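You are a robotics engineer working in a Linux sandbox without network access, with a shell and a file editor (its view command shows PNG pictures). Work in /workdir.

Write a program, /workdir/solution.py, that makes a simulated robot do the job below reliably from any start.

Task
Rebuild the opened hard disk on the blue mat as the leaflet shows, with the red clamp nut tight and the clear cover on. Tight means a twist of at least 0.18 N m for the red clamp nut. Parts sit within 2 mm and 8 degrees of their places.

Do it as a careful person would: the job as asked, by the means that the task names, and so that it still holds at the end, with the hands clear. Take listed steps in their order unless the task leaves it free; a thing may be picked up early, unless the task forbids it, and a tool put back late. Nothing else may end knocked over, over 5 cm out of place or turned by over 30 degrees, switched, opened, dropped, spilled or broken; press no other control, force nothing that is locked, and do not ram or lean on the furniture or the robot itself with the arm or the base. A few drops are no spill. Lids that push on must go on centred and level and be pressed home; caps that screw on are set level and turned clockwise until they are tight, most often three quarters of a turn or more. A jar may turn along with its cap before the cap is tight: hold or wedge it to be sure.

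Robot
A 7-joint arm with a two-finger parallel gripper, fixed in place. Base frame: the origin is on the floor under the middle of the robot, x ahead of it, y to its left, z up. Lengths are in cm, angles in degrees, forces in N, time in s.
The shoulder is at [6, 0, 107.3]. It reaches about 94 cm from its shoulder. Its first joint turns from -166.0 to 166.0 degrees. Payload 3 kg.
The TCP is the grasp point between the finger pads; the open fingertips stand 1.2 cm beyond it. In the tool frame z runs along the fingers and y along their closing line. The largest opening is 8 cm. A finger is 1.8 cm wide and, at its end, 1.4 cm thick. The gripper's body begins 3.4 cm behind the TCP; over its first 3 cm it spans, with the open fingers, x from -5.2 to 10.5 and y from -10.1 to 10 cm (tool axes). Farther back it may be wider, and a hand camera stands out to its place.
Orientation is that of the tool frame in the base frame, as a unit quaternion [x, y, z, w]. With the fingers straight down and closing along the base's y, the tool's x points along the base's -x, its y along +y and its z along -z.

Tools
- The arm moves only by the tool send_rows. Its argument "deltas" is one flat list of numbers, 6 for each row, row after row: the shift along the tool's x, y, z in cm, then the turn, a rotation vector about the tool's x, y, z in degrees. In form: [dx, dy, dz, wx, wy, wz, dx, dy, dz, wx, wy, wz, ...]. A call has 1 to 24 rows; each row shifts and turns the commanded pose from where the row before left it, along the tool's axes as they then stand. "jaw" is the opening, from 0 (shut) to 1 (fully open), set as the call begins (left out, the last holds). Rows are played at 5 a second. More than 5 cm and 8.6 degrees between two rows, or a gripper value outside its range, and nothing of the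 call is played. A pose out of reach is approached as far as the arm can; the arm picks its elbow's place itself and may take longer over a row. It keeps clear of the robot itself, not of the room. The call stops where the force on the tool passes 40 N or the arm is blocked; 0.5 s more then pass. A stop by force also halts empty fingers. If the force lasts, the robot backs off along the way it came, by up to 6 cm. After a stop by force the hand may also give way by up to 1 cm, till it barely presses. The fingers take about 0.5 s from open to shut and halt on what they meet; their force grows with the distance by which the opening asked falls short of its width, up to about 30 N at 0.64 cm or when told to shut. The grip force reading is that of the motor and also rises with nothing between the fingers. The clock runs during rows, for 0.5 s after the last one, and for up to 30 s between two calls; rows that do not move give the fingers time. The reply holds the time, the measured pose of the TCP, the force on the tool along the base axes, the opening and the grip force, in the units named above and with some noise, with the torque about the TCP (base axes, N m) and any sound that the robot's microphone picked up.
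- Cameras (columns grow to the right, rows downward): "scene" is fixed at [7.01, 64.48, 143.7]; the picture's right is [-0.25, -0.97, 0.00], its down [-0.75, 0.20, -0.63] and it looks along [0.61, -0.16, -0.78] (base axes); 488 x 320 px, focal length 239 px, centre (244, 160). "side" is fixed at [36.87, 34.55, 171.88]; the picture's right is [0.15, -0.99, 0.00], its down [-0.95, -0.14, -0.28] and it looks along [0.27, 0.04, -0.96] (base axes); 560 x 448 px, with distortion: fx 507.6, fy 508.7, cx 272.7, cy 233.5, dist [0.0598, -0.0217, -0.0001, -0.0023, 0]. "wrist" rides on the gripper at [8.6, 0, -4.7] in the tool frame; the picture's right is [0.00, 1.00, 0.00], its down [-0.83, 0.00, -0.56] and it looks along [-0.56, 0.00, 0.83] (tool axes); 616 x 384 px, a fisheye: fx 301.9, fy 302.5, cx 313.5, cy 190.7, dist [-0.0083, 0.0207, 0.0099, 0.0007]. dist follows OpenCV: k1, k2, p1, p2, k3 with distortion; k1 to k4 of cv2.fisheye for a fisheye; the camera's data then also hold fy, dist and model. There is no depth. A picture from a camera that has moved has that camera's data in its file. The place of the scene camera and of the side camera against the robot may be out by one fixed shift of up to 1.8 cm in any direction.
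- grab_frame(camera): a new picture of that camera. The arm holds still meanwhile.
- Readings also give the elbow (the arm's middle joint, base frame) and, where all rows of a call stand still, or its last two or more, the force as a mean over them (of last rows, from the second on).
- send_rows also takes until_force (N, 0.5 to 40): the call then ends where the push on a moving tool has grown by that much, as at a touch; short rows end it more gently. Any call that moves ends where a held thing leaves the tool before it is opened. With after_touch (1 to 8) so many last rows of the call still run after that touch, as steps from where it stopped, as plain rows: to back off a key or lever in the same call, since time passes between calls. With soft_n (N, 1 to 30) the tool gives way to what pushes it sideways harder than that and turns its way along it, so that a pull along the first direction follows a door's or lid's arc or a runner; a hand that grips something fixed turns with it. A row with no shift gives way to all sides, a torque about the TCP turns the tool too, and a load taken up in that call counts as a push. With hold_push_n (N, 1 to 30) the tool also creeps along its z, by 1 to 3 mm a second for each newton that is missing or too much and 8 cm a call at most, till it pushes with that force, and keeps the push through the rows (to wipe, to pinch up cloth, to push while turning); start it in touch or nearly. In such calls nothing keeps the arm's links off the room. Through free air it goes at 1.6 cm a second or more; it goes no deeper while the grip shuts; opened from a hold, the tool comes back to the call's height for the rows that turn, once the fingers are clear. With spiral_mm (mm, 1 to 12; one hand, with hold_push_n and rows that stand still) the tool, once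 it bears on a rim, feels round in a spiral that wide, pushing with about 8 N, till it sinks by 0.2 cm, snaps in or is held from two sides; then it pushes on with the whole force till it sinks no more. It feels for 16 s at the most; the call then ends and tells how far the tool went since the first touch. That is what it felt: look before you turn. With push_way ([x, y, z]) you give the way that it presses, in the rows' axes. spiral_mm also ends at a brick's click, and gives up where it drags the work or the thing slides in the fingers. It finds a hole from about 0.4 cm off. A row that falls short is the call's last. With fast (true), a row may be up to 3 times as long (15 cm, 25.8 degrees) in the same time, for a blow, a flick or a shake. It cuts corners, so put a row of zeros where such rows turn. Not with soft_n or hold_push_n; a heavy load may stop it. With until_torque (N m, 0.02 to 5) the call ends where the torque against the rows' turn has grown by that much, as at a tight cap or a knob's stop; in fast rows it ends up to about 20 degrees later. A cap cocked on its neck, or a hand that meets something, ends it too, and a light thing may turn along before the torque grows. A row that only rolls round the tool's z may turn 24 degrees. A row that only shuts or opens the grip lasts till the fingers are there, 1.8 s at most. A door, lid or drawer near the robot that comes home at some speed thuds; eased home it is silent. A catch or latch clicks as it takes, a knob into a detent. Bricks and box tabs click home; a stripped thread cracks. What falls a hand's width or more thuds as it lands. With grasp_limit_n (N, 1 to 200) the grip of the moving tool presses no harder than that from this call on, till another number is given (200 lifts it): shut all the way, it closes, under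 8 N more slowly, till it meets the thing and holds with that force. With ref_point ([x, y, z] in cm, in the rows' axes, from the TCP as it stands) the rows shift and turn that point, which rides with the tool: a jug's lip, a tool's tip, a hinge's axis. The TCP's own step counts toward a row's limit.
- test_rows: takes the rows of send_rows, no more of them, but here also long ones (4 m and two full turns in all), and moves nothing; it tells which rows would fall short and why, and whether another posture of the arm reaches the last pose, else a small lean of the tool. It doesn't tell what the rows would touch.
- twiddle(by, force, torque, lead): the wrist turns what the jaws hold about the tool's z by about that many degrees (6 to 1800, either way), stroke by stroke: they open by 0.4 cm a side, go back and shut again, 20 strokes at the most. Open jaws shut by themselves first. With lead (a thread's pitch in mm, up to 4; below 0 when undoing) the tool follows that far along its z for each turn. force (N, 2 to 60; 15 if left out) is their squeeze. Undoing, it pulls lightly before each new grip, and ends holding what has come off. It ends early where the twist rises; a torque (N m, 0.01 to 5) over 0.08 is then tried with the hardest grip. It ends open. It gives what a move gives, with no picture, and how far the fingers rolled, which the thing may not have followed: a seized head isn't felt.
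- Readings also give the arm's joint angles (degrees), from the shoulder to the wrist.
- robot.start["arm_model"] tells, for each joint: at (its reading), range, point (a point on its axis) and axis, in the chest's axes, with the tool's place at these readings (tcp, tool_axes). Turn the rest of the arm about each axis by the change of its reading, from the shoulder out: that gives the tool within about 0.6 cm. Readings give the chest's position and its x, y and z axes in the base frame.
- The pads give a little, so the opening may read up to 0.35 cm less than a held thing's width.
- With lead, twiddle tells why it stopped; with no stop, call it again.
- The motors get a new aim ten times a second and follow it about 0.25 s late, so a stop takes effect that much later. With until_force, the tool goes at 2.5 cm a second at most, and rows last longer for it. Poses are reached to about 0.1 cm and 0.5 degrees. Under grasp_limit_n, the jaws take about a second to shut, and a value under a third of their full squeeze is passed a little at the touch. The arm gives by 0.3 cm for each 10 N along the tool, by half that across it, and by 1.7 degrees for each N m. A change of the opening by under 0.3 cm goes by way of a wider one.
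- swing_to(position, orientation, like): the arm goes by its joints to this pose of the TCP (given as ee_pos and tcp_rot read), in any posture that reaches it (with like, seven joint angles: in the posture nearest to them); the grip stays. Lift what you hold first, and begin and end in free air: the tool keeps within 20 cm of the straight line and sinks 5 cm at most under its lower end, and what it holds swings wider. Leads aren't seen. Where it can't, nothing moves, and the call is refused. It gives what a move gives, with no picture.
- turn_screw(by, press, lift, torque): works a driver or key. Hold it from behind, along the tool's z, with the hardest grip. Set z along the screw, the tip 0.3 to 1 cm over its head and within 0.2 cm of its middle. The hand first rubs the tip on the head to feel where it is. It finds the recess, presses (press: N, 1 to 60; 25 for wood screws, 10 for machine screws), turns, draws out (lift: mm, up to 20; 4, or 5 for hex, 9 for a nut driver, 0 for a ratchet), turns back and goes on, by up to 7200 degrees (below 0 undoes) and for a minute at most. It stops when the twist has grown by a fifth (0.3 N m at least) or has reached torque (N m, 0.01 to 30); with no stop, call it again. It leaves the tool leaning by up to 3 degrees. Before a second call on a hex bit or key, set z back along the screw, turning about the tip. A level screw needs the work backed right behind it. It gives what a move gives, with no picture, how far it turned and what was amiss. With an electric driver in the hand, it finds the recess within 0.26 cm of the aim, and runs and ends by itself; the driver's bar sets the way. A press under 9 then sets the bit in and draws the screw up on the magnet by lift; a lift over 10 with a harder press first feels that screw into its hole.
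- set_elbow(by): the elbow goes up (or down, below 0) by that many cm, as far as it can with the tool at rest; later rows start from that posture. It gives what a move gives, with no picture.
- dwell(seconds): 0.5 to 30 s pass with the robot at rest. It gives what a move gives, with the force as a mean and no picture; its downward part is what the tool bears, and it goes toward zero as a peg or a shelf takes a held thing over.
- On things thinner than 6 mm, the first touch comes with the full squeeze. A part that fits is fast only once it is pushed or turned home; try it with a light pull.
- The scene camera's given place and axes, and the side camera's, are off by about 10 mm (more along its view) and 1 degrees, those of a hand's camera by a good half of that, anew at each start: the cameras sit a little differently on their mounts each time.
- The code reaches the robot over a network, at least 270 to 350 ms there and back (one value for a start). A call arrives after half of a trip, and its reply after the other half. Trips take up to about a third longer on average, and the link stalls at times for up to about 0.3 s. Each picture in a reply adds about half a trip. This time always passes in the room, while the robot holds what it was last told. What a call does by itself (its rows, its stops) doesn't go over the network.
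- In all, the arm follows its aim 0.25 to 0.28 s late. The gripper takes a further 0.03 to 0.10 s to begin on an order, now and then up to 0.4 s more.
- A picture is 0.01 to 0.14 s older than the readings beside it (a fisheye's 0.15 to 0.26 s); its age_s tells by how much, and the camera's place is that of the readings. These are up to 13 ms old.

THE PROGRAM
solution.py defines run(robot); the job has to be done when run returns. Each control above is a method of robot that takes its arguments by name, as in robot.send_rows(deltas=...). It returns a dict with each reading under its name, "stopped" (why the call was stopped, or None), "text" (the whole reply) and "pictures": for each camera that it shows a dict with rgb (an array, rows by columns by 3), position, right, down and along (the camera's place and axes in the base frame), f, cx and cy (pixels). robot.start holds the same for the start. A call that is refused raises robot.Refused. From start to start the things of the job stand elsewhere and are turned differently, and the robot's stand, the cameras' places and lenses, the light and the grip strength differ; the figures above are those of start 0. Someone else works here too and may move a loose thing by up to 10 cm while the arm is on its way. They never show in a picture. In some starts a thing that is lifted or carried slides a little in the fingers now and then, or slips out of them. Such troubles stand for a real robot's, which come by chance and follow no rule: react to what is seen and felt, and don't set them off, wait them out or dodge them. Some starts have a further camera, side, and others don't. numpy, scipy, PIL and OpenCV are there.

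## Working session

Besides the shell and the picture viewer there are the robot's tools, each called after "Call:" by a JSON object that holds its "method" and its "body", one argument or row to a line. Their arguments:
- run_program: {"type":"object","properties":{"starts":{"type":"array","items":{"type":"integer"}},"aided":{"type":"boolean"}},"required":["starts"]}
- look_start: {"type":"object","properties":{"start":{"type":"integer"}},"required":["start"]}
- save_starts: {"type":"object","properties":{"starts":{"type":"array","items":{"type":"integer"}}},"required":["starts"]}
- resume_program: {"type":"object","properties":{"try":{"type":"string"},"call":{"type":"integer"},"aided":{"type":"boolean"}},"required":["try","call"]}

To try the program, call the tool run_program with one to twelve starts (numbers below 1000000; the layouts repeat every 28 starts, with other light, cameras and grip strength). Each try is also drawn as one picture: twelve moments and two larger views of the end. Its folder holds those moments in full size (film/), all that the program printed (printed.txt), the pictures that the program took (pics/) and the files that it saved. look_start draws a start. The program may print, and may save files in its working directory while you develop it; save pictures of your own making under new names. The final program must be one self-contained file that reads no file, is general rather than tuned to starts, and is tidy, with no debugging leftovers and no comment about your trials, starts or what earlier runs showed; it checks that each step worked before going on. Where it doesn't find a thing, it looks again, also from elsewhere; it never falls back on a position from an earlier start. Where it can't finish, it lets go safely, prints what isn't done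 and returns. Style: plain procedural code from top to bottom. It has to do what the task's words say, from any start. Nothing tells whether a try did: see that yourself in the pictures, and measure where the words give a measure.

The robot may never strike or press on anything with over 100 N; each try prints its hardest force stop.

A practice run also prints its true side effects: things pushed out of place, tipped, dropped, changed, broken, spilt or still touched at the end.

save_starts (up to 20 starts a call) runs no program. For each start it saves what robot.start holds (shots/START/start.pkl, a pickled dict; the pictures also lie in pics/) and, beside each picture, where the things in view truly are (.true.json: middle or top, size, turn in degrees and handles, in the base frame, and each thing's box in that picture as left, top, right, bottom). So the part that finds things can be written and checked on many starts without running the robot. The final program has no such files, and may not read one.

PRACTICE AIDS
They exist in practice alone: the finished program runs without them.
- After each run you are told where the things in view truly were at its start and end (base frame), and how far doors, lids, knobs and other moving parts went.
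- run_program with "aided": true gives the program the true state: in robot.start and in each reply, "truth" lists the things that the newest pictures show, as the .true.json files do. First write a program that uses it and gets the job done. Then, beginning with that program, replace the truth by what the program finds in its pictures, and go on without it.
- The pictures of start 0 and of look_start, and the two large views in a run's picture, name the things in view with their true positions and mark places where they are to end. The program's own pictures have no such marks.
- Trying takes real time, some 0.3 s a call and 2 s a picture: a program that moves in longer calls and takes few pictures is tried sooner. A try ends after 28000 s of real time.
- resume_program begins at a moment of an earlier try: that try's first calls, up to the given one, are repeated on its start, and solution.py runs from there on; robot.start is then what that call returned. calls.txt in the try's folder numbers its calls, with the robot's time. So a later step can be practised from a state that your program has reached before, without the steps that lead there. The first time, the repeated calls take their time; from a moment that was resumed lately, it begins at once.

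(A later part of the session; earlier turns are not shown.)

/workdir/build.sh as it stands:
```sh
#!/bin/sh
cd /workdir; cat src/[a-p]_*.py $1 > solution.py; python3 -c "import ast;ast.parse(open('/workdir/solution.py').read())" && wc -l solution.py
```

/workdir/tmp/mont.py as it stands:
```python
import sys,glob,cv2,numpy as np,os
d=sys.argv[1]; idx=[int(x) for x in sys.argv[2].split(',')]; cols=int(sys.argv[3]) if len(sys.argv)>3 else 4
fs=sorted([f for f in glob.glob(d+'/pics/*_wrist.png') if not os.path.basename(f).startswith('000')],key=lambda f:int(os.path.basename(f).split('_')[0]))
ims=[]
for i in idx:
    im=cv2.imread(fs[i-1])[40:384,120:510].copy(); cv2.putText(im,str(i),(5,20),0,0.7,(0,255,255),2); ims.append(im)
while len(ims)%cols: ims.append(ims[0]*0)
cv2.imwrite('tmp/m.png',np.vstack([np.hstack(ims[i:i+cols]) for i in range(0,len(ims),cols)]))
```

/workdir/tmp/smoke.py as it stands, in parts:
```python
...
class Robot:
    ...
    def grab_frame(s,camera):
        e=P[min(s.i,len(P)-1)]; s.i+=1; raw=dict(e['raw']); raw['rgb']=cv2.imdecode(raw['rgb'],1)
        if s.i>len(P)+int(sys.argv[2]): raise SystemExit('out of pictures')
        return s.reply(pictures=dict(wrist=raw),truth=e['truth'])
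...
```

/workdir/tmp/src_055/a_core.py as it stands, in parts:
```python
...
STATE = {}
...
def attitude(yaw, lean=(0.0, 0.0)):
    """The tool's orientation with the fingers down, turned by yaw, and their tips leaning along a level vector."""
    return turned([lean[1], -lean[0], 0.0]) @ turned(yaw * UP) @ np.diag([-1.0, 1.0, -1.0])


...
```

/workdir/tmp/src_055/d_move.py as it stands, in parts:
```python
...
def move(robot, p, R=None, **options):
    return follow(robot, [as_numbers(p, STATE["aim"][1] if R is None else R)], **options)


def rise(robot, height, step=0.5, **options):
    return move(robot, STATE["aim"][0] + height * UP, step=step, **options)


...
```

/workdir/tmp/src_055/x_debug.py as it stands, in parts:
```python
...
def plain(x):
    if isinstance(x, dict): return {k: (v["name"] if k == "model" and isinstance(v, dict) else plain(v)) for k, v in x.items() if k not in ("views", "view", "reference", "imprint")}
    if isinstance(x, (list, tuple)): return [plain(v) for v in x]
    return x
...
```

Call:
{"method": "run_program", "body": {
  "starts": [1155,1099,1129,1421,476,478,479,481,482,484,486,489],
  "aided": false
}}

```text
start 1155: the program ran to its end; ended at 790 s after 368 calls; force stops 0; side effects: none; picture: runs/055_start1155/film.png
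truly, at the start (base frame, cm): platter middle [6.6, 78.9, 77.3], turned 3.0 degrees; spacer ring middle [17.2, 69.9, 77.2], turned 16.0 degrees; platter middle [7.1, 69.5, 77.3], turned 3.0 degrees; spacer ring middle [18.8, 64.2, 77.2], turned 16.0 degrees; platter middle [7.7, 60.0, 77.3], turned 3.0 degrees; orange head ramp middle [36.1, 59.9, 75.9], turned 63.0 degrees; silver magnet yoke middle [46.7, 56.9, 77.1], turned 3.0 degrees; head stack middle [59.3, 55.3, 76.5], turned -125.0 degrees; blue magnet yoke middle [50.9, 57.1, 76.9], turned 3.0 degrees; white air filter middle [29.4, 61.7, 76.0], turned 41.0 degrees; clear service cover middle [52.7, 71.2, 77.3], turned -174.0 degrees; red clamp nut middle [20.4, 58.6, 77.4], turned 16.0 degrees; black fan middle [-17.0, 56.5, 78.2], turned 10.0 degrees; purple cache battery middle [-9.0, 56.5, 77.3], turned -12.0 degrees; thumb nut middle [-32.5, 55.0, 76.2], turned 0.0 degrees
truly, at the end (base frame, cm): platter middle [28.7, 70.2, 77.8], turned -33.0 degrees; spacer ring middle [28.7, 70.2, 77.6], turned -41.0 degrees; platter middle [28.7, 70.2, 77.3], turned 7.0 degrees; spacer ring middle [28.7, 70.2, 77.0], turned 7.0 degrees; platter middle [28.8, 70.2, 76.8], turned 7.0 degrees; orange head ramp middle [29.9, 66.3, 77.0], turned 28.0 degrees; silver magnet yoke middle [36.0, 69.6, 76.8], turned 28.0 degrees; head stack middle [33.4, 68.2, 77.3], turned 27.0 degrees; blue magnet yoke middle [35.9, 69.6, 77.4], turned -152.0 degrees; white air filter middle [35.8, 73.3, 77.1], turned 0.0 degrees; clear service cover middle [31.5, 70.0, 79.0], turned 180.0 degrees; red clamp nut middle [28.7, 70.2, 78.3], turned -154.0 degrees; ring board middle [18.8, 64.2, 76.2], turned 16.0 degrees; platter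 board middle [7.1, 69.5, 76.4], turned 3.0 degrees; leaflet middle [29.0, 100.0, 88.3], turned -2.0 degrees; parts board middle [52.5, 57.2, 76.4], turned 3.0 degrees
All parts are fitted, the nut is tight and the cover is on.

start 1099: the program ran to its end; ended at 771 s after 359 calls; force stops 0; side effects: none; picture: runs/055_start1099/film.png
truly, at the start (base frame, cm): platter middle [6.5, 78.9, 77.3], turned 3.0 degrees; spacer ring middle [17.1, 69.9, 77.2], turned 16.0 degrees; platter middle [7.1, 69.5, 77.3], turned 3.0 degrees; spacer ring middle [18.8, 64.2, 77.2], turned 16.0 degrees; platter middle [7.7, 60.0, 77.3], turned 3.0 degrees; orange head ramp middle [36.0, 59.9, 75.9], turned 63.0 degrees; silver magnet yoke middle [46.7, 56.9, 77.1], turned 3.0 degrees; head stack middle [59.3, 55.3, 76.5], turned -125.0 degrees; blue magnet yoke middle [50.9, 57.1, 76.9], turned 3.0 degrees; white air filter middle [29.4, 61.7, 76.0], turned 41.0 degrees; clear service cover middle [52.7, 71.2, 77.3], turned -174.0 degrees; red clamp nut middle [20.4, 58.6, 77.4], turned 16.0 degrees; black fan middle [-17.0, 56.5, 78.2], turned 10.0 degrees; purple cache battery middle [-9.0, 56.5, 77.3], turned -12.0 degrees; thumb nut middle [-32.5, 55.0, 76.2], turned 0.0 degrees; orange boot stick middle [-10.1, 68.4, 78.2], turned 0.0 degrees
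truly, at the end (base frame, cm): platter middle [28.7, 70.2, 77.8], turned 134.0 degrees; spacer ring middle [28.7, 70.2, 77.6], turned 141.0 degrees; platter middle [28.7, 70.2, 77.3], turned -61.0 degrees; spacer ring middle [28.7, 70.2, 77.0], turned 7.0 degrees; platter middle [28.7, 70.2, 76.8], turned 7.0 degrees; orange head ramp middle [29.9, 66.4, 77.0], turned 28.0 degrees; silver magnet yoke middle [35.9, 69.6, 76.8], turned 28.0 degrees; head stack middle [33.4, 68.2, 77.3], turned 28.0 degrees; blue magnet yoke middle [36.0, 69.6, 77.4], turned -152.0 degrees; white air filter middle [35.7, 73.3, 77.1], turned 0.0 degrees; clear service cover middle [31.5, 70.0, 79.0], turned -180.0 degrees; red clamp nut middle [28.7, 70.2, 78.3], turned -89.0 degrees; ring board middle [18.8, 64.2, 76.2], turned 16.0 degrees; platter board middle [7.1, 69.5, 76.4], turned 3.0 degrees; leaflet middle [29.0, 100.1, 88.3], turned -2.0 degrees; parts board middle [52.5, 57.2, 76.4], turned 3.0 degrees
All parts are fitted, the nut is tight and the cover is on.

start 1129: the program ran to its end; ended at 781 s after 371 calls; force stops 0; side effects: none; picture: runs/055_start1129/film.png
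truly, at the start (base frame, cm): platter middle [17.4, 64.5, 77.3], turned 0.0 degrees; spacer ring middle [27.6, 56.6, 77.2], turned 7.0 degrees; platter middle [17.3, 55.0, 77.3], turned 0.0 degrees; spacer ring middle [28.3, 50.7, 77.2], turned 7.0 degrees; platter middle [17.3, 45.5, 77.3], turned 0.0 degrees; orange head ramp middle [37.5, 43.9, 75.9], turned -18.0 degrees; silver magnet yoke middle [51.0, 44.7, 77.1], turned 9.0 degrees; head stack middle [56.6, 38.2, 76.0], turned -52.0 degrees; blue magnet yoke middle [55.1, 45.4, 76.9], turned 9.0 degrees; white air filter middle [30.2, 74.1, 76.0], turned -75.0 degrees; clear service cover middle [63.5, 64.5, 77.3], turned -160.0 degrees; red clamp nut middle [28.9, 44.9, 77.4], turned 7.0 degrees; black fan middle [-7.0, 46.5, 78.2], turned 10.0 degrees; red controller card middle [-7.0, 63.0, 79.0], turned 0.0 degrees; orange boot stick middle [-0.1, 58.4, 78.2], turned 0.0 degrees; thumb nut middle [-22.5, 45.0, 76.2], turned 0.0 degrees
truly, at the end (base frame, cm): platter middle [38.7, 60.2, 77.8], turned -120.0 degrees; spacer ring middle [38.7, 60.2, 77.6], turned -110.0 degrees; platter middle [38.7, 60.2, 77.3], turned 12.0 degrees; spacer ring middle [38.7, 60.2, 77.0], turned -2.0 degrees; platter middle [38.7, 60.2, 76.8], turned 18.0 degrees; orange head ramp middle [39.9, 56.3, 77.0], turned 29.0 degrees; silver magnet yoke middle [46.0, 59.6, 76.8], turned 28.0 degrees; head stack middle [43.4, 58.2, 77.3], turned 27.0 degrees; blue magnet yoke middle [46.0, 59.6, 77.4], turned 28.0 degrees; white air filter middle [45.7, 63.3, 77.1], turned 0.0 degrees; clear service cover middle [41.6, 60.0, 79.0], turned -180.0 degrees; red clamp nut middle [38.7, 60.2, 78.3], turned -61.0 degrees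; ring board middle [28.3, 50.7, 76.2], turned 7.0 degrees; parts board middle [56.7, 45.7, 76.4], turned 9.0 degrees; leaflet middle [36.7, 89.3, 88.3], turned 3.0 degrees; platter board middle [17.3, 55.0, 76.4], turned 0.0 degrees
All parts are fitted, the nut is tight and the cover is on.

start 1421: the program ran to its end; ended at 868 s after 439 calls; force stops 0; side effects: none; picture: runs/055_start1421/film.png
truly, at the start (base frame, cm): platter middle [33.0, 71.9, 77.3], turned -48.0 degrees; spacer ring middle [34.5, 61.4, 77.2], turned -42.0 degrees; platter middle [26.0, 65.4, 77.3], turned -48.0 degrees; spacer ring middle [30.6, 57.0, 77.2], turned -42.0 degrees; platter middle [19.0, 59.0, 77.3], turned -48.0 degrees; orange head ramp middle [43.8, 64.4, 75.9], turned 152.0 degrees; silver magnet yoke middle [51.7, 37.0, 77.1], turned -34.0 degrees; head stack middle [58.2, 51.2, 75.9], turned 108.0 degrees; blue magnet yoke middle [55.2, 34.6, 76.9], turned -34.0 degrees; white air filter middle [38.7, 67.1, 76.0], turned -29.0 degrees; clear service cover middle [33.6, 39.1, 77.3], turned 144.0 degrees; red clamp nut middle [26.6, 52.6, 77.4], turned -42.0 degrees; purple cache battery middle [5.3, 67.5, 77.3], turned -57.0 degrees; black fan middle [-0.4, 73.2, 78.2], turned -35.0 degrees
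truly, at the end (base frame, cm): platter middle [41.7, 50.6, 77.8], turned 178.0 degrees; spacer ring middle [41.6, 50.6, 77.6], turned -148.0 degrees; platter middle [41.6, 50.6, 77.3], turned -125.0 degrees; spacer ring middle [41.6, 50.5, 77.0], turned -67.0 degrees; platter middle [41.6, 50.5, 76.8], turned -78.0 degrees; orange head ramp middle [39.7, 47.0, 77.0], turned -16.0 degrees; silver magnet yoke middle [46.4, 45.0, 76.8], turned -17.0 degrees; head stack middle [43.6, 45.8, 77.3], turned -17.0 degrees; blue magnet yoke middle [46.4, 45.0, 77.4], turned -17.0 degrees; white air filter middle [48.8, 47.8, 77.1], turned -46.0 degrees; clear service cover middle [43.5, 48.4, 79.0], turned 135.0 degrees; red clamp nut middle [41.6, 50.6, 78.3], turned -109.0 degrees; ring board middle [30.6, 57.0, 76.2], turned -42.0 degrees; parts board middle [56.5, 33.7, 76.4], turned -34.0 degrees; platter board middle [26.0, 65.4, 76.4], turned -48.0 degrees; leaflet middle [64.8, 72.9, 88.3], turned -47.0 degrees
All parts are fitted, the nut is tight and the cover is on.

start 476: the program ran to its end; ended at 688 s after 270 calls; force stops 0; side effects: none; picture: runs/055_start476/film.png
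truly, at the start (base frame, cm): platter middle [46.3, 65.2, 77.3], turned -43.0 degrees; spacer ring middle [59.2, 60.3, 77.2], turned -56.0 degrees; platter middle [39.8, 58.3, 77.3], turned -43.0 degrees; spacer ring middle [54.3, 57.1, 77.2], turned -56.0 degrees; platter middle [33.3, 51.4, 77.3], turned -43.0 degrees; orange head ramp middle [60.1, 34.9, 75.9], turned -79.0 degrees; silver magnet yoke middle [63.5, 24.5, 77.1], turned -47.0 degrees; head stack middle [54.0, 32.2, 75.9], turned -15.0 degrees; blue magnet yoke middle [66.3, 21.4, 76.9], turned -47.0 degrees; white air filter middle [74.1, 40.0, 76.0], turned -91.0 degrees; clear service cover middle [81.5, 32.6, 77.3], turned -129.0 degrees; red clamp nut middle [49.4, 53.8, 77.4], turned -56.0 degrees; platter board middle [39.8, 58.3, 76.4], turned -43.0 degrees; ring board middle [54.3, 57.1, 76.2], turned -56.0 degrees; purple cache battery middle [23.0, 64.0, 77.3], turned -57.0 degrees; orange boot stick middle [30.6, 73.2, 78.2], turned -45.0 degrees
truly, at the end (base frame, cm): platter middle [46.3, 65.2, 77.3], turned -43.0 degrees; spacer ring middle [59.2, 60.3, 77.2], turned -56.0 degrees; platter middle [39.8, 58.3, 77.3], turned -43.0 degrees; spacer ring middle [54.3, 57.1, 77.2], turned -56.0 degrees; platter middle [33.3, 51.4, 77.3], turned -43.0 degrees; orange head ramp middle [62.6, 43.6, 76.8], turned -103.0 degrees; silver magnet yoke middle [63.5, 24.5, 77.1], turned -47.0 degrees; head stack middle [46.8, 36.9, 75.9], turned -17.0 degrees; blue magnet yoke middle [66.3, 21.4, 76.9], turned -47.0 degrees; white air filter middle [74.1, 40.0, 76.0], turned -91.0 degrees; clear service cover middle [81.5, 32.6, 77.3], turned -129.0 degrees; red clamp nut middle [49.4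, 53.8, 77.4], turned -56.0 degrees; ring board middle [54.3, 57.1, 76.2], turned -56.0 degrees; parts board middle [67.4, 20.2, 76.4], turned -47.0 degrees; leaflet middle [85.5, 63.9, 88.3], turned -41.0 degrees; platter board middle [39.8, 58.3, 76.4], turned -43.0 degrees
Not fitted: orange ramp, platter, spacer ring, platter, spacer ring, platter, red clamp nut, silver yoke, head stack, blue yoke, white filter, clear cover

start 478: the program ran to its end; ended at 820 s after 377 calls; force stops 0; side effects: none; picture: runs/055_start478/film.png
truly, at the start (base frame, cm): platter middle [43.7, 54.7, 77.3], turned -45.0 degrees; spacer ring middle [49.8, 44.1, 77.2], turned -57.0 degrees; platter middle [37.0, 48.0, 77.3], turned -45.0 degrees; spacer ring middle [44.9, 40.9, 77.2], turned -57.0 degrees; platter middle [30.3, 41.3, 77.3], turned -45.0 degrees; orange head ramp middle [65.8, 25.3, 75.9], turned 23.0 degrees; silver magnet yoke middle [57.3, 17.5, 77.1], turned -44.0 degrees; head stack middle [54.8, 9.4, 75.9], turned 140.0 degrees; blue magnet yoke middle [60.3, 14.6, 76.9], turned -44.0 degrees; white air filter middle [58.8, 47.7, 76.0], turned -80.0 degrees; clear service cover middle [78.3, 16.2, 77.3], turned 147.0 degrees; red clamp nut middle [40.0, 37.7, 77.4], turned -57.0 degrees; parts board middle [61.5, 13.5, 76.4], turned -44.0 degrees; ring board middle [44.9, 40.9, 76.2], turned -57.0 degrees
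truly, at the end (base frame, cm): platter middle [55.8, 36.4, 77.8], turned -73.0 degrees; spacer ring middle [55.8, 36.5, 77.6], turned -99.0 degrees; platter middle [55.8, 36.4, 77.3], turned -57.0 degrees; spacer ring middle [55.8, 36.4, 77.0], turned -66.0 degrees; platter middle [55.8, 36.4, 76.8], turned -57.0 degrees; orange head ramp middle [53.9, 32.9, 77.0], turned -16.0 degrees; silver magnet yoke middle [60.5, 30.8, 76.8], turned -17.0 degrees; head stack middle [57.7, 31.7, 77.3], turned -17.0 degrees; blue magnet yoke middle [60.4, 30.8, 77.4], turned -17.0 degrees; white air filter middle [63.0, 33.7, 77.1], turned -46.0 degrees; clear service cover middle [57.7, 34.3, 79.0], turned 135.0 degrees; red clamp nut middle [55.8, 36.4, 78.3], turned 130.0 degrees; ring board middle [44.9, 40.9, 76.2], turned -57.0 degrees; parts board middle [61.5, 13.5, 76.4], turned -44.0 degrees; platter board middle [37.0, 48.0, 76.4], turned -45.0 degrees; leaflet middle [84.5, 50.2, 88.3], turned -51.0 degrees
All parts are fitted, the nut is tight and the cover is on.

start 479: the program ran to its end; ended at 869 s after 423 calls; force stops 0; side effects: none; picture: runs/055_start479/film.png
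truly, at the start (base frame, cm): platter middle [38.6, 64.2, 77.3], turned -46.0 degrees; spacer ring middle [47.3, 55.5, 77.2], turned -53.0 degrees; platter middle [31.8, 57.5, 77.3], turned -46.0 degrees; spacer ring middle [42.6, 52.0, 77.2], turned -53.0 degrees; platter middle [25.0, 50.9, 77.3], turned -46.0 degrees; orange head ramp middle [36.0, 33.9, 75.9], turned -47.0 degrees; silver magnet yoke middle [49.5, 32.3, 77.1], turned -49.0 degrees; head stack middle [61.7, 41.5, 77.5], turned -22.0 degrees; blue magnet yoke middle [52.2, 29.1, 76.9], turned -49.0 degrees; white air filter middle [63.8, 33.4, 76.0], turned 81.0 degrees; clear service cover middle [78.6, 29.4, 77.3], turned -64.0 degrees; red clamp nut middle [37.9, 48.5, 77.4], turned -53.0 degrees; ring board middle [42.6, 52.0, 76.2], turned -53.0 degrees; platter board middle [31.8, 57.5, 76.4], turned -46.0 degrees; parts board middle [53.2, 27.8, 76.4], turned -49.0 degrees; purple cache battery middle [15.9, 64.0, 77.3], turned -57.0 degrees
truly, at the end (base frame, cm): platter middle [52.3, 47.0, 77.8], turned -68.0 degrees; spacer ring middle [52.3, 47.0, 77.6], turned -81.0 degrees; platter middle [52.3, 47.0, 77.3], turned -66.0 degrees; spacer ring middle [52.3, 47.1, 77.0], turned -66.0 degrees; platter middle [52.2, 47.0, 76.8], turned -68.0 degrees; orange head ramp middle [50.4, 43.5, 77.0], turned -17.0 degrees; silver magnet yoke middle [57.0, 41.5, 76.8], turned -17.0 degrees; head stack middle [54.2, 42.3, 77.3], turned -18.0 degrees; blue magnet yoke middle [57.0, 41.5, 77.4], turned -17.0 degrees; white air filter middle [59.4, 44.3, 77.1], turned 135.0 degrees; clear service cover middle [54.1, 45.0, 79.0], turned -45.0 degrees; red clamp nut middle [52.3, 47.0, 78.3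], turned -136.0 degrees; ring board middle [42.6, 52.0, 76.2], turned -53.0 degrees; parts board middle [53.2, 27.8, 76.4], turned -49.0 degrees; platter board middle [31.8, 57.5, 76.4], turned -46.0 degrees; leaflet middle [70.9, 70.1, 88.3], turned -40.0 degrees
All parts are fitted, the nut is tight and the cover is on.

start 481: the program ran to its end; ended at 875 s after 430 calls; force stops 0; side effects: none; picture: runs/055_start481/film.png
truly, at the start (base frame, cm): platter middle [46.8, 58.4, 77.3], turned -43.0 degrees; spacer ring middle [52.7, 50.4, 77.2], turned -31.0 degrees; platter middle [40.3, 51.5, 77.3], turned -43.0 degrees; spacer ring middle [49.7, 45.3, 77.2], turned -31.0 degrees; platter middle [33.8, 44.6, 77.3], turned -43.0 degrees; orange head ramp middle [55.4, 33.0, 75.9], turned -55.0 degrees; silver magnet yoke middle [62.7, 22.5, 77.1], turned -54.0 degrees; head stack middle [66.7, 5.7, 75.9], turned -91.0 degrees; blue magnet yoke middle [65.2, 19.1, 76.9], turned -54.0 degrees; white air filter middle [51.0, 32.8, 76.0], turned 148.0 degrees; clear service cover middle [77.5, 28.5, 77.3], turned 43.0 degrees; red clamp nut middle [46.7, 40.3, 77.4], turned -31.0 degrees; purple cache battery middle [23.0, 56.9, 77.3], turned -57.0 degrees; black fan middle [17.3, 62.6, 78.2], turned -35.0 degrees; platter board middle [40.3, 51.5, 76.4], turned -43.0 degrees; orange boot stick middle [30.6, 66.1, 78.2], turned -45.0 degrees
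truly, at the end (base frame, cm): platter middle [59.3, 39.9, 77.8], turned -164.0 degrees; spacer ring middle [59.4, 39.9, 77.6], turned 149.0 degrees; platter middle [59.3, 40.0, 77.3], turned -64.0 degrees; spacer ring middle [59.3, 40.0, 77.0], turned -40.0 degrees; platter middle [59.4, 40.0, 76.8], turned -51.0 degrees; orange head ramp middle [57.4, 36.4, 77.0], turned -17.0 degrees; silver magnet yoke middle [64.0, 34.4, 76.8], turned -17.0 degrees; head stack middle [61.2, 35.2, 77.3], turned -17.0 degrees; blue magnet yoke middle [64.0, 34.4, 77.4], turned -17.0 degrees; white air filter middle [66.5, 37.2, 77.1], turned 135.0 degrees; clear service cover middle [61.2, 37.9, 79.0], turned 135.0 degrees; red clamp nut middle [59.3, 40.0, 78.3], turned -83.0 degrees; ring board middle [49.7, 45.3, 76.2], turned -31.0 degrees; parts board middle [66.2, 17.7, 76.4], turned -54.0 degrees; platter board middle [40.3, 51.5, 76.4], turned -43.0 degrees; leaflet middle [84.1, 61.4, 88.3], turned -47.0 degrees
All parts are fitted, the nut is tight and the cover is on.

start 482: the program ran to its end; ended at 807 s after 371 calls; force stops 1, the hardest at 40 N; side effects: none; picture: runs/055_start482/film.png
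truly, at the start (base frame, cm): platter middle [44.9, 55.8, 77.3], turned -44.0 degrees; spacer ring middle [44.7, 43.1, 77.2], turned -32.0 degrees; platter middle [38.2, 49.1, 77.3], turned -44.0 degrees; spacer ring middle [41.5, 38.1, 77.2], turned -32.0 degrees; platter middle [31.6, 42.3, 77.3], turned -44.0 degrees; orange head ramp middle [42.0, 15.5, 75.7], turned -45.0 degrees; silver magnet yoke middle [57.4, 15.7, 77.1], turned -35.0 degrees; head stack middle [67.5, 16.2, 75.9], turned 130.0 degrees; blue magnet yoke middle [60.8, 13.3, 76.9], turned -35.0 degrees; white air filter middle [67.2, -1.2, 76.0], turned -114.0 degrees; clear service cover middle [75.8, 23.5, 77.3], turned 116.0 degrees; red clamp nut middle [38.4, 33.1, 77.4], turned -32.0 degrees; purple cache battery middle [19.4, 53.4, 77.3], turned -57.0 degrees; black fan middle [13.8, 59.0, 78.2], turned -35.0 degrees; ring board middle [41.5, 38.1, 76.2], turned -32.0 degrees; platter board middle [38.2, 49.1, 76.4], turned -44.0 degrees
truly, at the end (base frame, cm): platter middle [55.8, 36.4, 77.8], turned 151.0 degrees; spacer ring middle [55.8, 36.4, 77.6], turned 99.0 degrees; platter middle [55.8, 36.4, 77.3], turned -55.0 degrees; spacer ring middle [55.8, 36.4, 77.0], turned -45.0 degrees; platter middle [55.8, 36.4, 76.8], turned -56.0 degrees; orange head ramp middle [53.9, 32.9, 77.0], turned -17.0 degrees; silver magnet yoke middle [60.5, 30.9, 76.8], turned -17.0 degrees; head stack middle [57.7, 31.7, 77.3], turned -17.0 degrees; blue magnet yoke middle [60.5, 30.8, 77.4], turned -17.0 degrees; white air filter middle [62.9, 33.6, 77.1], turned -45.0 degrees; clear service cover middle [57.6, 34.4, 79.0], turned 135.0 degrees; red clamp nut middle [55.8, 36.4, 78.3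], turned -116.0 degrees; ring board middle [41.5, 38.1, 76.2], turned -32.0 degrees; parts board middle [62.1, 12.4, 76.4], turned -35.0 degrees; leaflet middle [83.3, 51.4, 88.3], turned -40.0 degrees; platter board middle [38.2, 49.1, 76.4], turned -44.0 degrees
All parts are fitted, the nut is tight and the cover is on.

start 484: the program ran to its end; ended at 898 s after 413 calls; force stops 0; side effects: none; picture: runs/055_start484/film.png
truly, at the start (base frame, cm): platter middle [37.6, 64.1, 77.3], turned -43.0 degrees; spacer ring middle [37.1, 50.8, 77.2], turned -45.0 degrees; platter middle [31.1, 57.2, 77.3], turned -43.0 degrees; spacer ring middle [32.9, 46.6, 77.2], turned -45.0 degrees; platter middle [24.6, 50.2, 77.3], turned -43.0 degrees; orange head ramp middle [57.2, 48.2, 75.9], turned 58.0 degrees; silver magnet yoke middle [51.7, 18.8, 77.1], turned -46.0 degrees; head stack middle [51.8, 40.1, 77.0], turned 107.0 degrees; blue magnet yoke middle [54.6, 15.8, 76.9], turned -46.0 degrees; white air filter middle [42.9, 19.6, 76.0], turned -131.0 degrees; clear service cover middle [65.4, 32.5, 77.3], turned -124.0 degrees; red clamp nut middle [28.8, 42.5, 77.4], turned -45.0 degrees; purple cache battery middle [12.4, 60.5, 77.3], turned -57.0 degrees; black fan middle [6.7, 66.1, 78.2], turned -35.0 degrees; ring board middle [32.9, 46.6, 76.2], turned -45.0 degrees
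truly, at the end (base frame, cm): platter middle [48.7, 43.5, 77.8], turned -93.0 degrees; spacer ring middle [48.7, 43.5, 77.6], turned -135.0 degrees; platter middle [48.7, 43.5, 77.3], turned -107.0 degrees; spacer ring middle [48.7, 43.5, 77.0], turned -86.0 degrees; platter middle [48.7, 43.5, 76.8], turned -67.0 degrees; orange head ramp middle [46.8, 39.9, 77.0], turned -17.0 degrees; silver magnet yoke middle [53.4, 37.9, 76.8], turned -16.0 degrees; head stack middle [50.6, 38.8, 77.3], turned -18.0 degrees; blue magnet yoke middle [53.4, 37.9, 77.4], turned -17.0 degrees; white air filter middle [55.8, 40.7, 77.1], turned 135.0 degrees; clear service cover middle [50.6, 41.3, 79.0], turned 135.0 degrees; red clamp nut middle [48.7, 43.5, 78.3], turned -108.0 degrees; ring board middle [32.9, 46.6, 76.2], turned -45.0 degrees; platter board middle [31.1, 57.2, 76.4], turned -43.0 degrees; leaflet middle [65.0, 70.5, 88.3], turned -43.0 degrees; parts board middle [55.7, 14.6, 76.4], turned -46.0 degrees
All parts are fitted, the nut is tight and the cover is on.

start 486: the program ran to its end; ended at 770 s after 360 calls; force stops 0; side effects: none; picture: runs/055_start486/film.png
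truly, at the start (base frame, cm): platter middle [89.3, 18.2, 77.3], turned -87.0 degrees; spacer ring middle [82.8, 8.3, 77.2], turned -87.0 degrees; platter middle [79.8, 17.7, 77.3], turned -87.0 degrees; spacer ring middle [77.0, 8.0, 77.2], turned -87.0 degrees; platter middle [70.3, 17.2, 77.3], turned -87.0 degrees; orange head ramp middle [60.2, -3.0, 75.9], turned -73.0 degrees; silver magnet yoke middle [72.9, -21.2, 77.1], turned -99.0 degrees; head stack middle [59.0, -21.5, 75.9], turned -149.0 degrees; blue magnet yoke middle [72.3, -25.4, 76.9], turned -99.0 degrees; white air filter middle [67.6, -5.3, 76.0], turned -14.0 degrees; clear service cover middle [86.2, -27.1, 77.3], turned -105.0 degrees; red clamp nut middle [71.1, 7.7, 77.4], turned -87.0 degrees
truly, at the end (base frame, cm): platter middle [80.2, -3.7, 77.8], turned 146.0 degrees; spacer ring middle [80.2, -3.7, 77.6], turned 176.0 degrees; platter middle [80.2, -3.7, 77.3], turned -138.0 degrees; spacer ring middle [80.2, -3.7, 77.0], turned -98.0 degrees; platter middle [80.2, -3.7, 76.8], turned -99.0 degrees; orange head ramp middle [76.4, -4.9, 77.0], turned -62.0 degrees; silver magnet yoke middle [79.6, -11.0, 76.8], turned -62.0 degrees; head stack middle [78.2, -8.4, 77.3], turned -62.0 degrees; blue magnet yoke middle [79.6, -11.0, 77.4], turned -62.0 degrees; white air filter middle [83.3, -10.7, 77.1], turned -90.0 degrees; clear service cover middle [80.0, -6.5, 79.0], turned -90.0 degrees; red clamp nut middle [80.2, -3.7, 78.3], turned -145.0 degrees; ring board middle [77.0, 8.0, 76.2], turned -87.0 degrees; parts board middle [72.0, -27.0, 76.4], turned -99.0 degrees; platter board middle [79.8, 17.7, 76.4], turned -87.0 degrees; leaflet middle [110.4, -12.2, 88.3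], turned -98.0 degrees
All parts are fitted, the nut is tight and the cover is on.

start 489: the program ran to its end; ended at 912 s after 425 calls; force stops 0; side effects: none; picture: runs/055_start489/film.png
truly, at the start (base frame, cm): platter middle [43.7, 62.7, 77.3], turned -45.0 degrees; spacer ring middle [56.0, 58.3, 77.2], turned -41.0 degrees; platter middle [36.9, 56.0, 77.3], turned -45.0 degrees; spacer ring middle [52.2, 53.8, 77.2], turned -41.0 degrees; platter middle [30.2, 49.4, 77.3], turned -45.0 degrees; orange head ramp middle [51.2, 17.3, 75.9], turned 154.0 degrees; silver magnet yoke middle [56.0, 26.6, 77.1], turned -53.0 degrees; head stack middle [67.2, 35.0, 75.9], turned 51.0 degrees; blue magnet yoke middle [58.5, 23.2, 76.9], turned -53.0 degrees; white air filter middle [45.6, 34.8, 76.0], turned -109.0 degrees; clear service cover middle [79.8, 24.4, 77.3], turned 103.0 degrees; red clamp nut middle [48.3, 49.4, 77.4], turned -41.0 degrees; parts board middle [59.5, 21.9, 76.4], turned -53.0 degrees
truly, at the end (base frame, cm): platter middle [55.8, 43.5, 77.8], turned -70.0 degrees; spacer ring middle [55.8, 43.5, 77.6], turned -50.0 degrees; platter middle [55.8, 43.5, 77.3], turned -59.0 degrees; spacer ring middle [55.8, 43.5, 77.0], turned -51.0 degrees; platter middle [55.8, 43.5, 76.8], turned -61.0 degrees; orange head ramp middle [53.9, 39.9, 77.0], turned -18.0 degrees; silver magnet yoke middle [60.5, 37.9, 76.8], turned -17.0 degrees; head stack middle [57.7, 38.8, 77.3], turned -17.0 degrees; blue magnet yoke middle [60.5, 37.9, 77.4], turned -17.0 degrees; white air filter middle [62.9, 40.7, 77.1], turned 135.0 degrees; clear service cover middle [57.7, 41.4, 79.0], turned 135.0 degrees; red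 clamp nut middle [55.8, 43.5, 78.3], turned -105.0 degrees; ring board middle [52.2, 53.8, 76.2], turned -41.0 degrees; parts board middle [59.5, 21.9, 76.4], turned -53.0 degrees; leaflet middle [79.4, 60.7, 88.3], turned -46.0 degrees; platter board middle [36.9, 56.0, 76.4], turned -45.0 degrees
All parts are fitted, the nut is tight and the cover is on.
```

```bash
cd /workdir; ls runs/055_start476/pics/*_wrist.png | wc -l; python3 - <<'E'
L=[l.split() for l in open('/workdir/runs/055_start476/calls.txt')]
k=0;out=[]
for n,t,_,c in L:
    if c=='grab_frame': k+=1; out.append(f'P{k}(#{n},{float(t):.0f}s)')
    else: out.append({'send_rows':'r','dwell':'d','swing_to':'S'}.get(c,c))
print(''.join(out))
E
python3 tmp/mont.py runs/055_start476 18,19,20,21,22,23,24,25,26,27,28,29
```

```text
120
rP1(#2,3s)rP2(#4,6s)rP3(#6,9s)rP4(#8,12s)rP5(#10,15s)rP6(#12,18s)rP7(#14,23s)rP8(#16,27s)rP9(#18,34s)rP10(#20,38s)rP11(#22,41s)rP12(#24,43s)rP13(#26,47s)rP14(#28,51s)rP15(#30,84s)rP16(#32,88s)rP17(#34,91s)rP18(#36,98s)rrrP19(#40,103s)rrrP20(#44,110s)rP21(#46,115s)rP22(#48,119s)rP23(#50,123s)rP24(#52,127s)rP25(#54,132s)rP26(#56,138s)rP27(#58,141s)rP28(#60,144s)rP29(#62,147s)rP30(#64,150s)rP31(#66,153s)rP32(#68,176s)rP33(#70,180s)rP34(#72,184s)rP35(#74,187s)rP36(#76,192s)rP37(#78,196s)rP38(#80,200s)rP39(#82,212s)rrrP40(#86,218s)rP41(#88,222s)rP42(#90,226s)rP43(#92,229s)rP44(#94,234s)rP45(#96,239s)rP46(#98,243s)rrP47(#101,260s)rrrP48(#105,266s)rP49(#107,270s)rP50(#109,274s)rP51(#111,278s)rP52(#113,282s)rP53(#115,286s)rP54(#117,290s)rP55(#119,305s)rrrP56(#123,311s)rP57(#125,315s)rP58(#127,319s)rP59(#129,322s)rP60(#131,327s)rP61(#133,332s)rP62(#135,336s)rrP63(#138,354s)rrrP64(#142,359s)rP65(#144,364s)rP66(#146,368s)rP67(#148,371s)rP68(#150,376s)rP69(#152,380s)rP70(#154,384s)rP71(#156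,399s)rrrP72(#160,405s)rP73(#162,408s)rP74(#164,412s)rP75(#166,415s)rP76(#168,420s)rP77(#170,425s)rP78(#172,429s)rrP79(#175,448s)rrrP80(#179,454s)rP81(#181,458s)rP82(#183,462s)rP83(#185,466s)rP84(#187,470s)rP85(#189,474s)rP86(#191,478s)rP87(#193,492s)rrrP88(#197,497s)rP89(#199,501s)rP90(#201,505s)rP91(#203,509s)rP92(#205,513s)rP93(#207,518s)rP94(#209,521s)rP95(#211,538s)rrrP96(#215,544s)rP97(#217,548s)rP98(#219,551s)rP99(#221,555s)rP100(#223,560s)rP101(#225,564s)rP102(#227,568s)rrP103(#230,587s)rrrP104(#234,593s)rP105(#236,597s)rP106(#238,601s)rP107(#240,605s)rP108(#242,609s)rP109(#244,614s)rP110(#246,617s)rP111(#248,633s)rrrP112(#252,639s)rP113(#254,643s)rP114(#256,647s)rP115(#258,650s)rP116(#260,655s)rP117(#262,660s)rP118(#264,664s)rrP119(#267,683s)rrr
```

View /workdir/tmp/m.png

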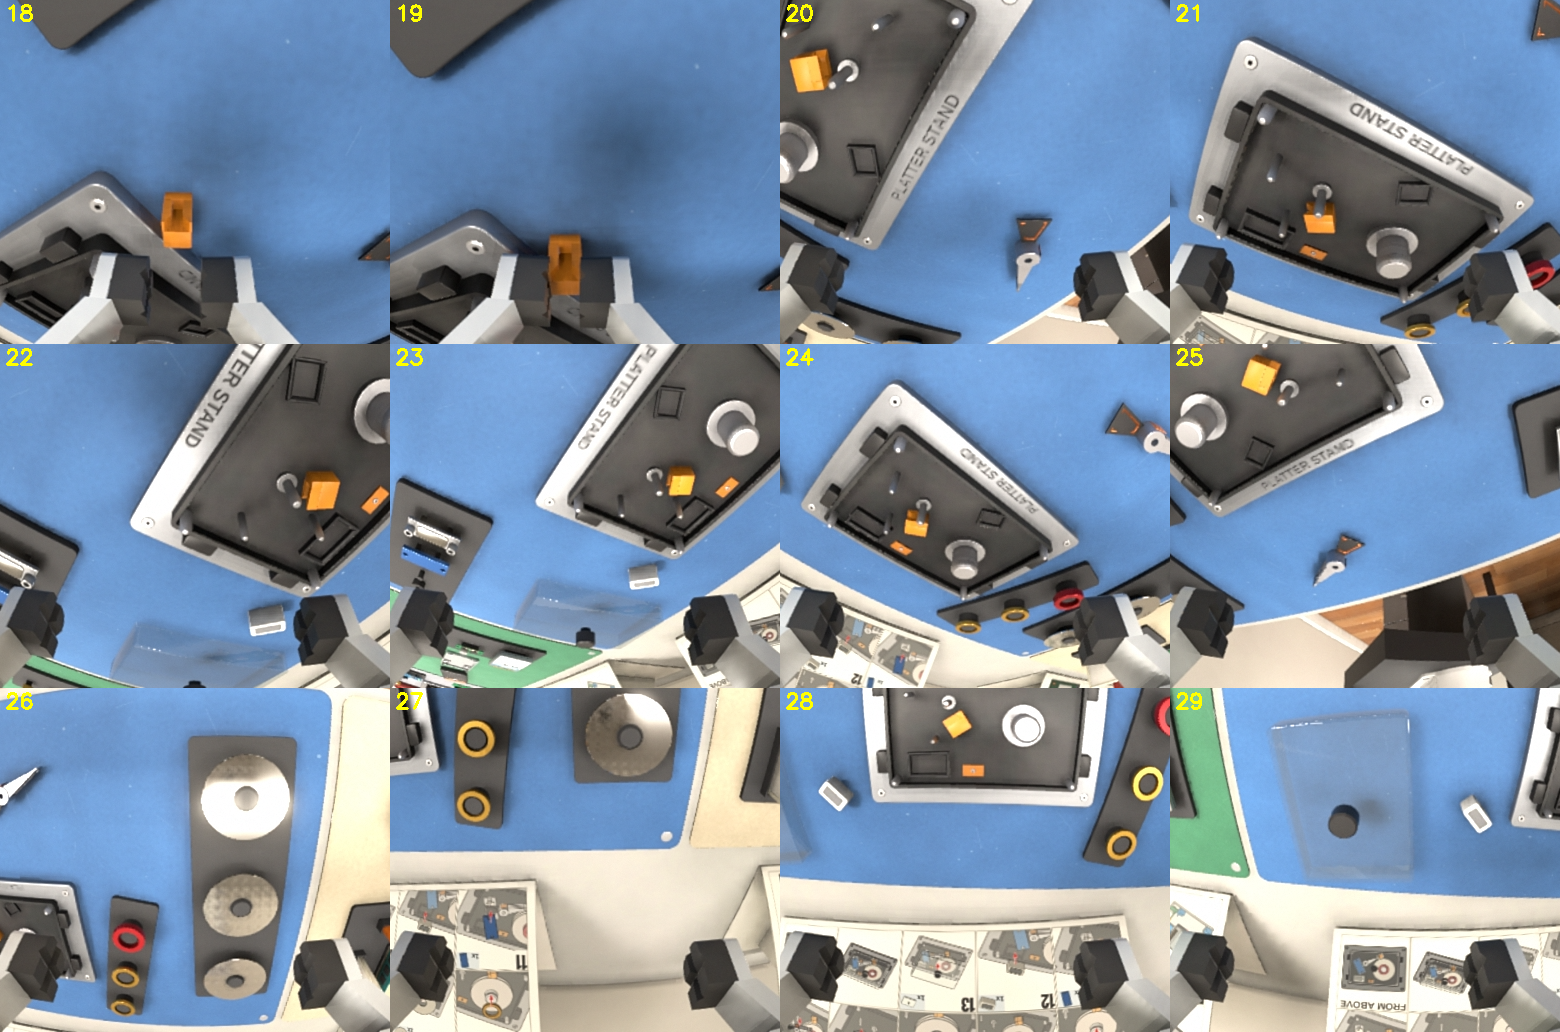

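```bash
cd /workdir && python3 tmp/mont.py runs/055_start476 39,47,55,63,71,79,87,95; cat > src/x_resume.py <<'E'

STEPS = STEPS[:1]
_find_workplace = find_workplace
def find_workplace(robot):
    rise(robot, 10, 3)
    move(robot, np.array([40.5, 23.4, 100.0]), attitude(30))
    robot.start = dict(robot.start, pictures={c: robot.grab_frame(camera=c)["pictures"][c] for c in ("scene", "wrist")})
    ok = _find_workplace(robot)
    pickle.dump(plain({k: v for k, v in STATE.items() if k != "reply"}), open("state.pkl", "wb"))
    return ok
_take = take
def take(robot, thing, plan):
    if len(STATE["failed"]) > 2: raise RuntimeError("enough")
    return _take(robot, thing, plan)
E
./build.sh "src/x_debug.py src/x_resume.py"
```

```text
1721 solution.py
```

View /workdir/tmp/m.png

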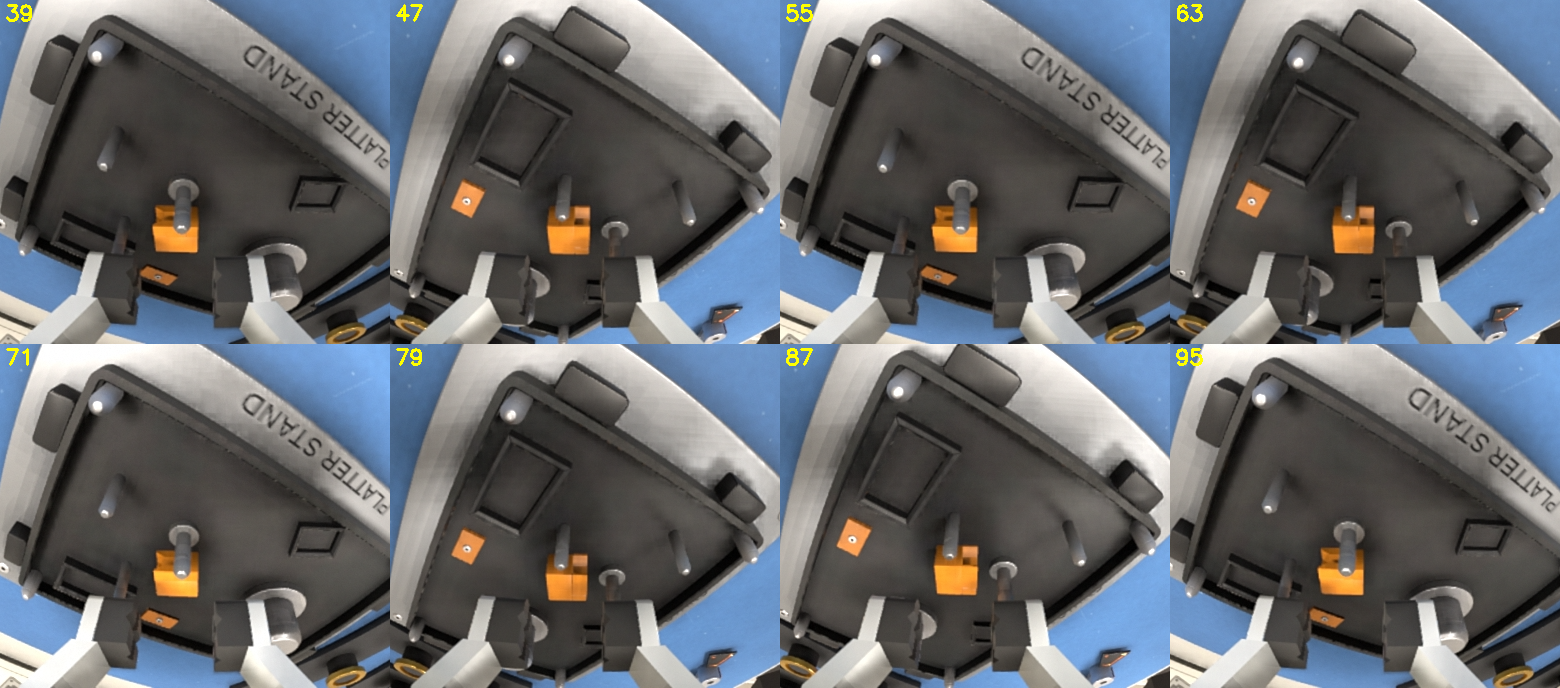

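Call:
{"method": "resume_program", "body": {
  "try": "055_start476",
  "call": 54,
  "aided": true
}}

```text
start 476: the program ran to its end; ended at 400 s after 102 calls; force stops 0; side effects: none; picture: runs/056_start476/film.png
truly, at the start (base frame, cm): platter middle [46.3, 65.2, 77.3], turned -43.0 degrees; spacer ring middle [59.2, 60.3, 77.2], turned -56.0 degrees; platter middle [39.8, 58.3, 77.3], turned -43.0 degrees; spacer ring middle [54.3, 57.1, 77.2], turned -56.0 degrees; platter middle [33.3, 51.4, 77.3], turned -43.0 degrees; orange head ramp middle [60.1, 34.9, 75.9], turned -79.0 degrees; silver magnet yoke middle [63.5, 24.5, 77.1], turned -47.0 degrees; head stack middle [54.0, 32.2, 75.9], turned -15.0 degrees; blue magnet yoke middle [66.3, 21.4, 76.9], turned -47.0 degrees; white air filter middle [74.1, 40.0, 76.0], turned -91.0 degrees; clear service cover middle [81.5, 32.6, 77.3], turned -129.0 degrees; red clamp nut middle [49.4, 53.8, 77.4], turned -56.0 degrees; platter board middle [39.8, 58.3, 76.4], turned -43.0 degrees; ring board middle [54.3, 57.1, 76.2], turned -56.0 degrees; purple cache battery middle [23.0, 64.0, 77.3], turned -57.0 degrees; orange boot stick middle [30.6, 73.2, 78.2], turned -45.0 degrees
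truly, at the end (base frame, cm): platter middle [46.3, 65.2, 77.3], turned -43.0 degrees; spacer ring middle [59.2, 60.3, 77.2], turned -56.0 degrees; platter middle [39.8, 58.3, 77.3], turned -43.0 degrees; spacer ring middle [54.3, 57.1, 77.2], turned -56.0 degrees; platter middle [33.3, 51.4, 77.3], turned -43.0 degrees; orange head ramp middle [62.6, 43.6, 76.8], turned -103.0 degrees; silver magnet yoke middle [63.5, 24.5, 77.1], turned -47.0 degrees; head stack middle [46.8, 36.9, 75.9], turned -17.0 degrees; blue magnet yoke middle [66.3, 21.4, 76.9], turned -47.0 degrees; white air filter middle [74.1, 40.0, 76.0], turned -91.0 degrees; clear service cover middle [81.5, 32.6, 77.3], turned -129.0 degrees; red clamp nut middle [49.4, 53.8, 77.4], turned -56.0 degrees; ring board middle [54.3, 57.1, 76.2], turned -56.0 degrees; parts board middle [67.4, 20.2, 76.4], turned -47.0 degrees; leaflet middle [85.5, 63.9, 88.3], turned -41.0 degrees; platter board middle [39.8, 58.3, 76.4], turned -43.0 degrees
The work was broken off: RuntimeError('enough')
Not fitted: orange ramp
real 394 clock 400.1
```

```bash
cd /workdir && d=$(ls -dt runs/* | head -1); echo $d; cut -c1-260 $d/log.txt
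```

```text
runs/056_start476
187 #32 p13 None: found 12 
226 #38 p16 orange r: inspected q 0.87*1.00 TRUE [0.0 -0.0 0.0] z 76.8 tilt 90/90 d [0.00 -0.01 0.00] r [0 -0 -0] 
244 #46 p20 orange r: all round q 0.82*0.98 TRUE [0.0 -0.0 0.0] z 76.8 tilt 90/90 d [0.01 -0.00 -0.01] r [-0 0 -0] 
244 #46 p20 orange r: no plan  
244 #46 p20 orange r: plan orang MOVE 104.7(0.1 104.0 0.6) w1.5 L0.00 lean 0/0 tilt 90 
260 #48 p21 orange r: hover q 0.64*1.00 TRUE [0.0 0.0 0.0] z 76.8 tilt 90/90 d [0.04 -0.03 -0.00] r [-0 -0 -0] 
   #49 send_rows stopped in row 3: FORCE at [62.75, 43.57, 79.32] F [0.1, 0.2, 1.1] gap 2.37 
274 #56 p24 orange r: inspected q 0.95*1.00 TRUE [0.0 -0.0 0.0] z 76.8 tilt 90/90 d [-0.00 0.02 0.01] r [0 1 0] 
292 #64 p28 orange r: all round q 0.83*0.98 TRUE [0.0 -0.0 0.0] z 76.8 tilt 90/90 d [-0.00 0.01 0.00] r [0 0 0] 
292 #64 p28 orange r: no plan  
292 #64 p28 orange r: plan orang MOVE 105.5(0.1 105.4 0.0) w1.4 L0.00 lean 0/0 tilt 90 
311 #67 p29 orange r: hover q 0.72*1.00 TRUE [-0.0 -0.1 0.0] z 76.8 tilt 90/90 d [0.01 0.05 -0.00] r [0 0 -0] 
   #68 send_rows stopped in row 3: FORCE at [62.67, 43.52, 79.54] F [-0.9, -0.2, 1.6] gap 2.31 
325 #75 p32 orange r: inspected q 0.94*1.00 TRUE [0.0 -0.0 0.1] z 76.8 tilt 90/90 d [1.27 0.80 -0.02] r [0 -180 0] 
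341 #83 p36 orange r: all round q 0.83*1.00 TRUE [-0.0 -0.0 0.0] z 76.8 tilt 90/90 d [0.00 0.01 -0.01] r [-0 0 0] 
341 #83 p36 orange r: no plan  
341 #83 p36 orange r: plan orang MOVE 107.5(0.1 106.8 0.5) w1.5 L0.00 lean 0/0 tilt 90 
357 #85 p37 orange r: hover q 0.66*0.97 TRUE [0.0 -0.0 0.0] z 76.8 tilt 90/90 d [0.01 -0.03 -0.00] r [0 -0 -0] 
   #86 send_rows stopped in row 3: FORCE at [62.51, 43.67, 79.3] F [-0.8, 0.4, 1.4] gap 2.37 
371 #93 p40 orange r: inspected q 0.93*1.00 TRUE [0.0 -0.0 0.0] z 76.8 tilt 90/90 d [-0.02 0.01 0.01] r [0 0 -0] 
388 #101 p44 orange r: all round q 0.78*0.97 TRUE [0.0 -0.0 0.0] z 76.8 tilt 90/90 d [-0.01 0.01 0.00] r [0 0 -0] 
388 #101 p44 orange r: no plan  
388 #101 p44 orange r: plan orang MOVE 108.4(0.1 108.3 0.0) w1.4 L0.00 lean 0/0 tilt 89 
```

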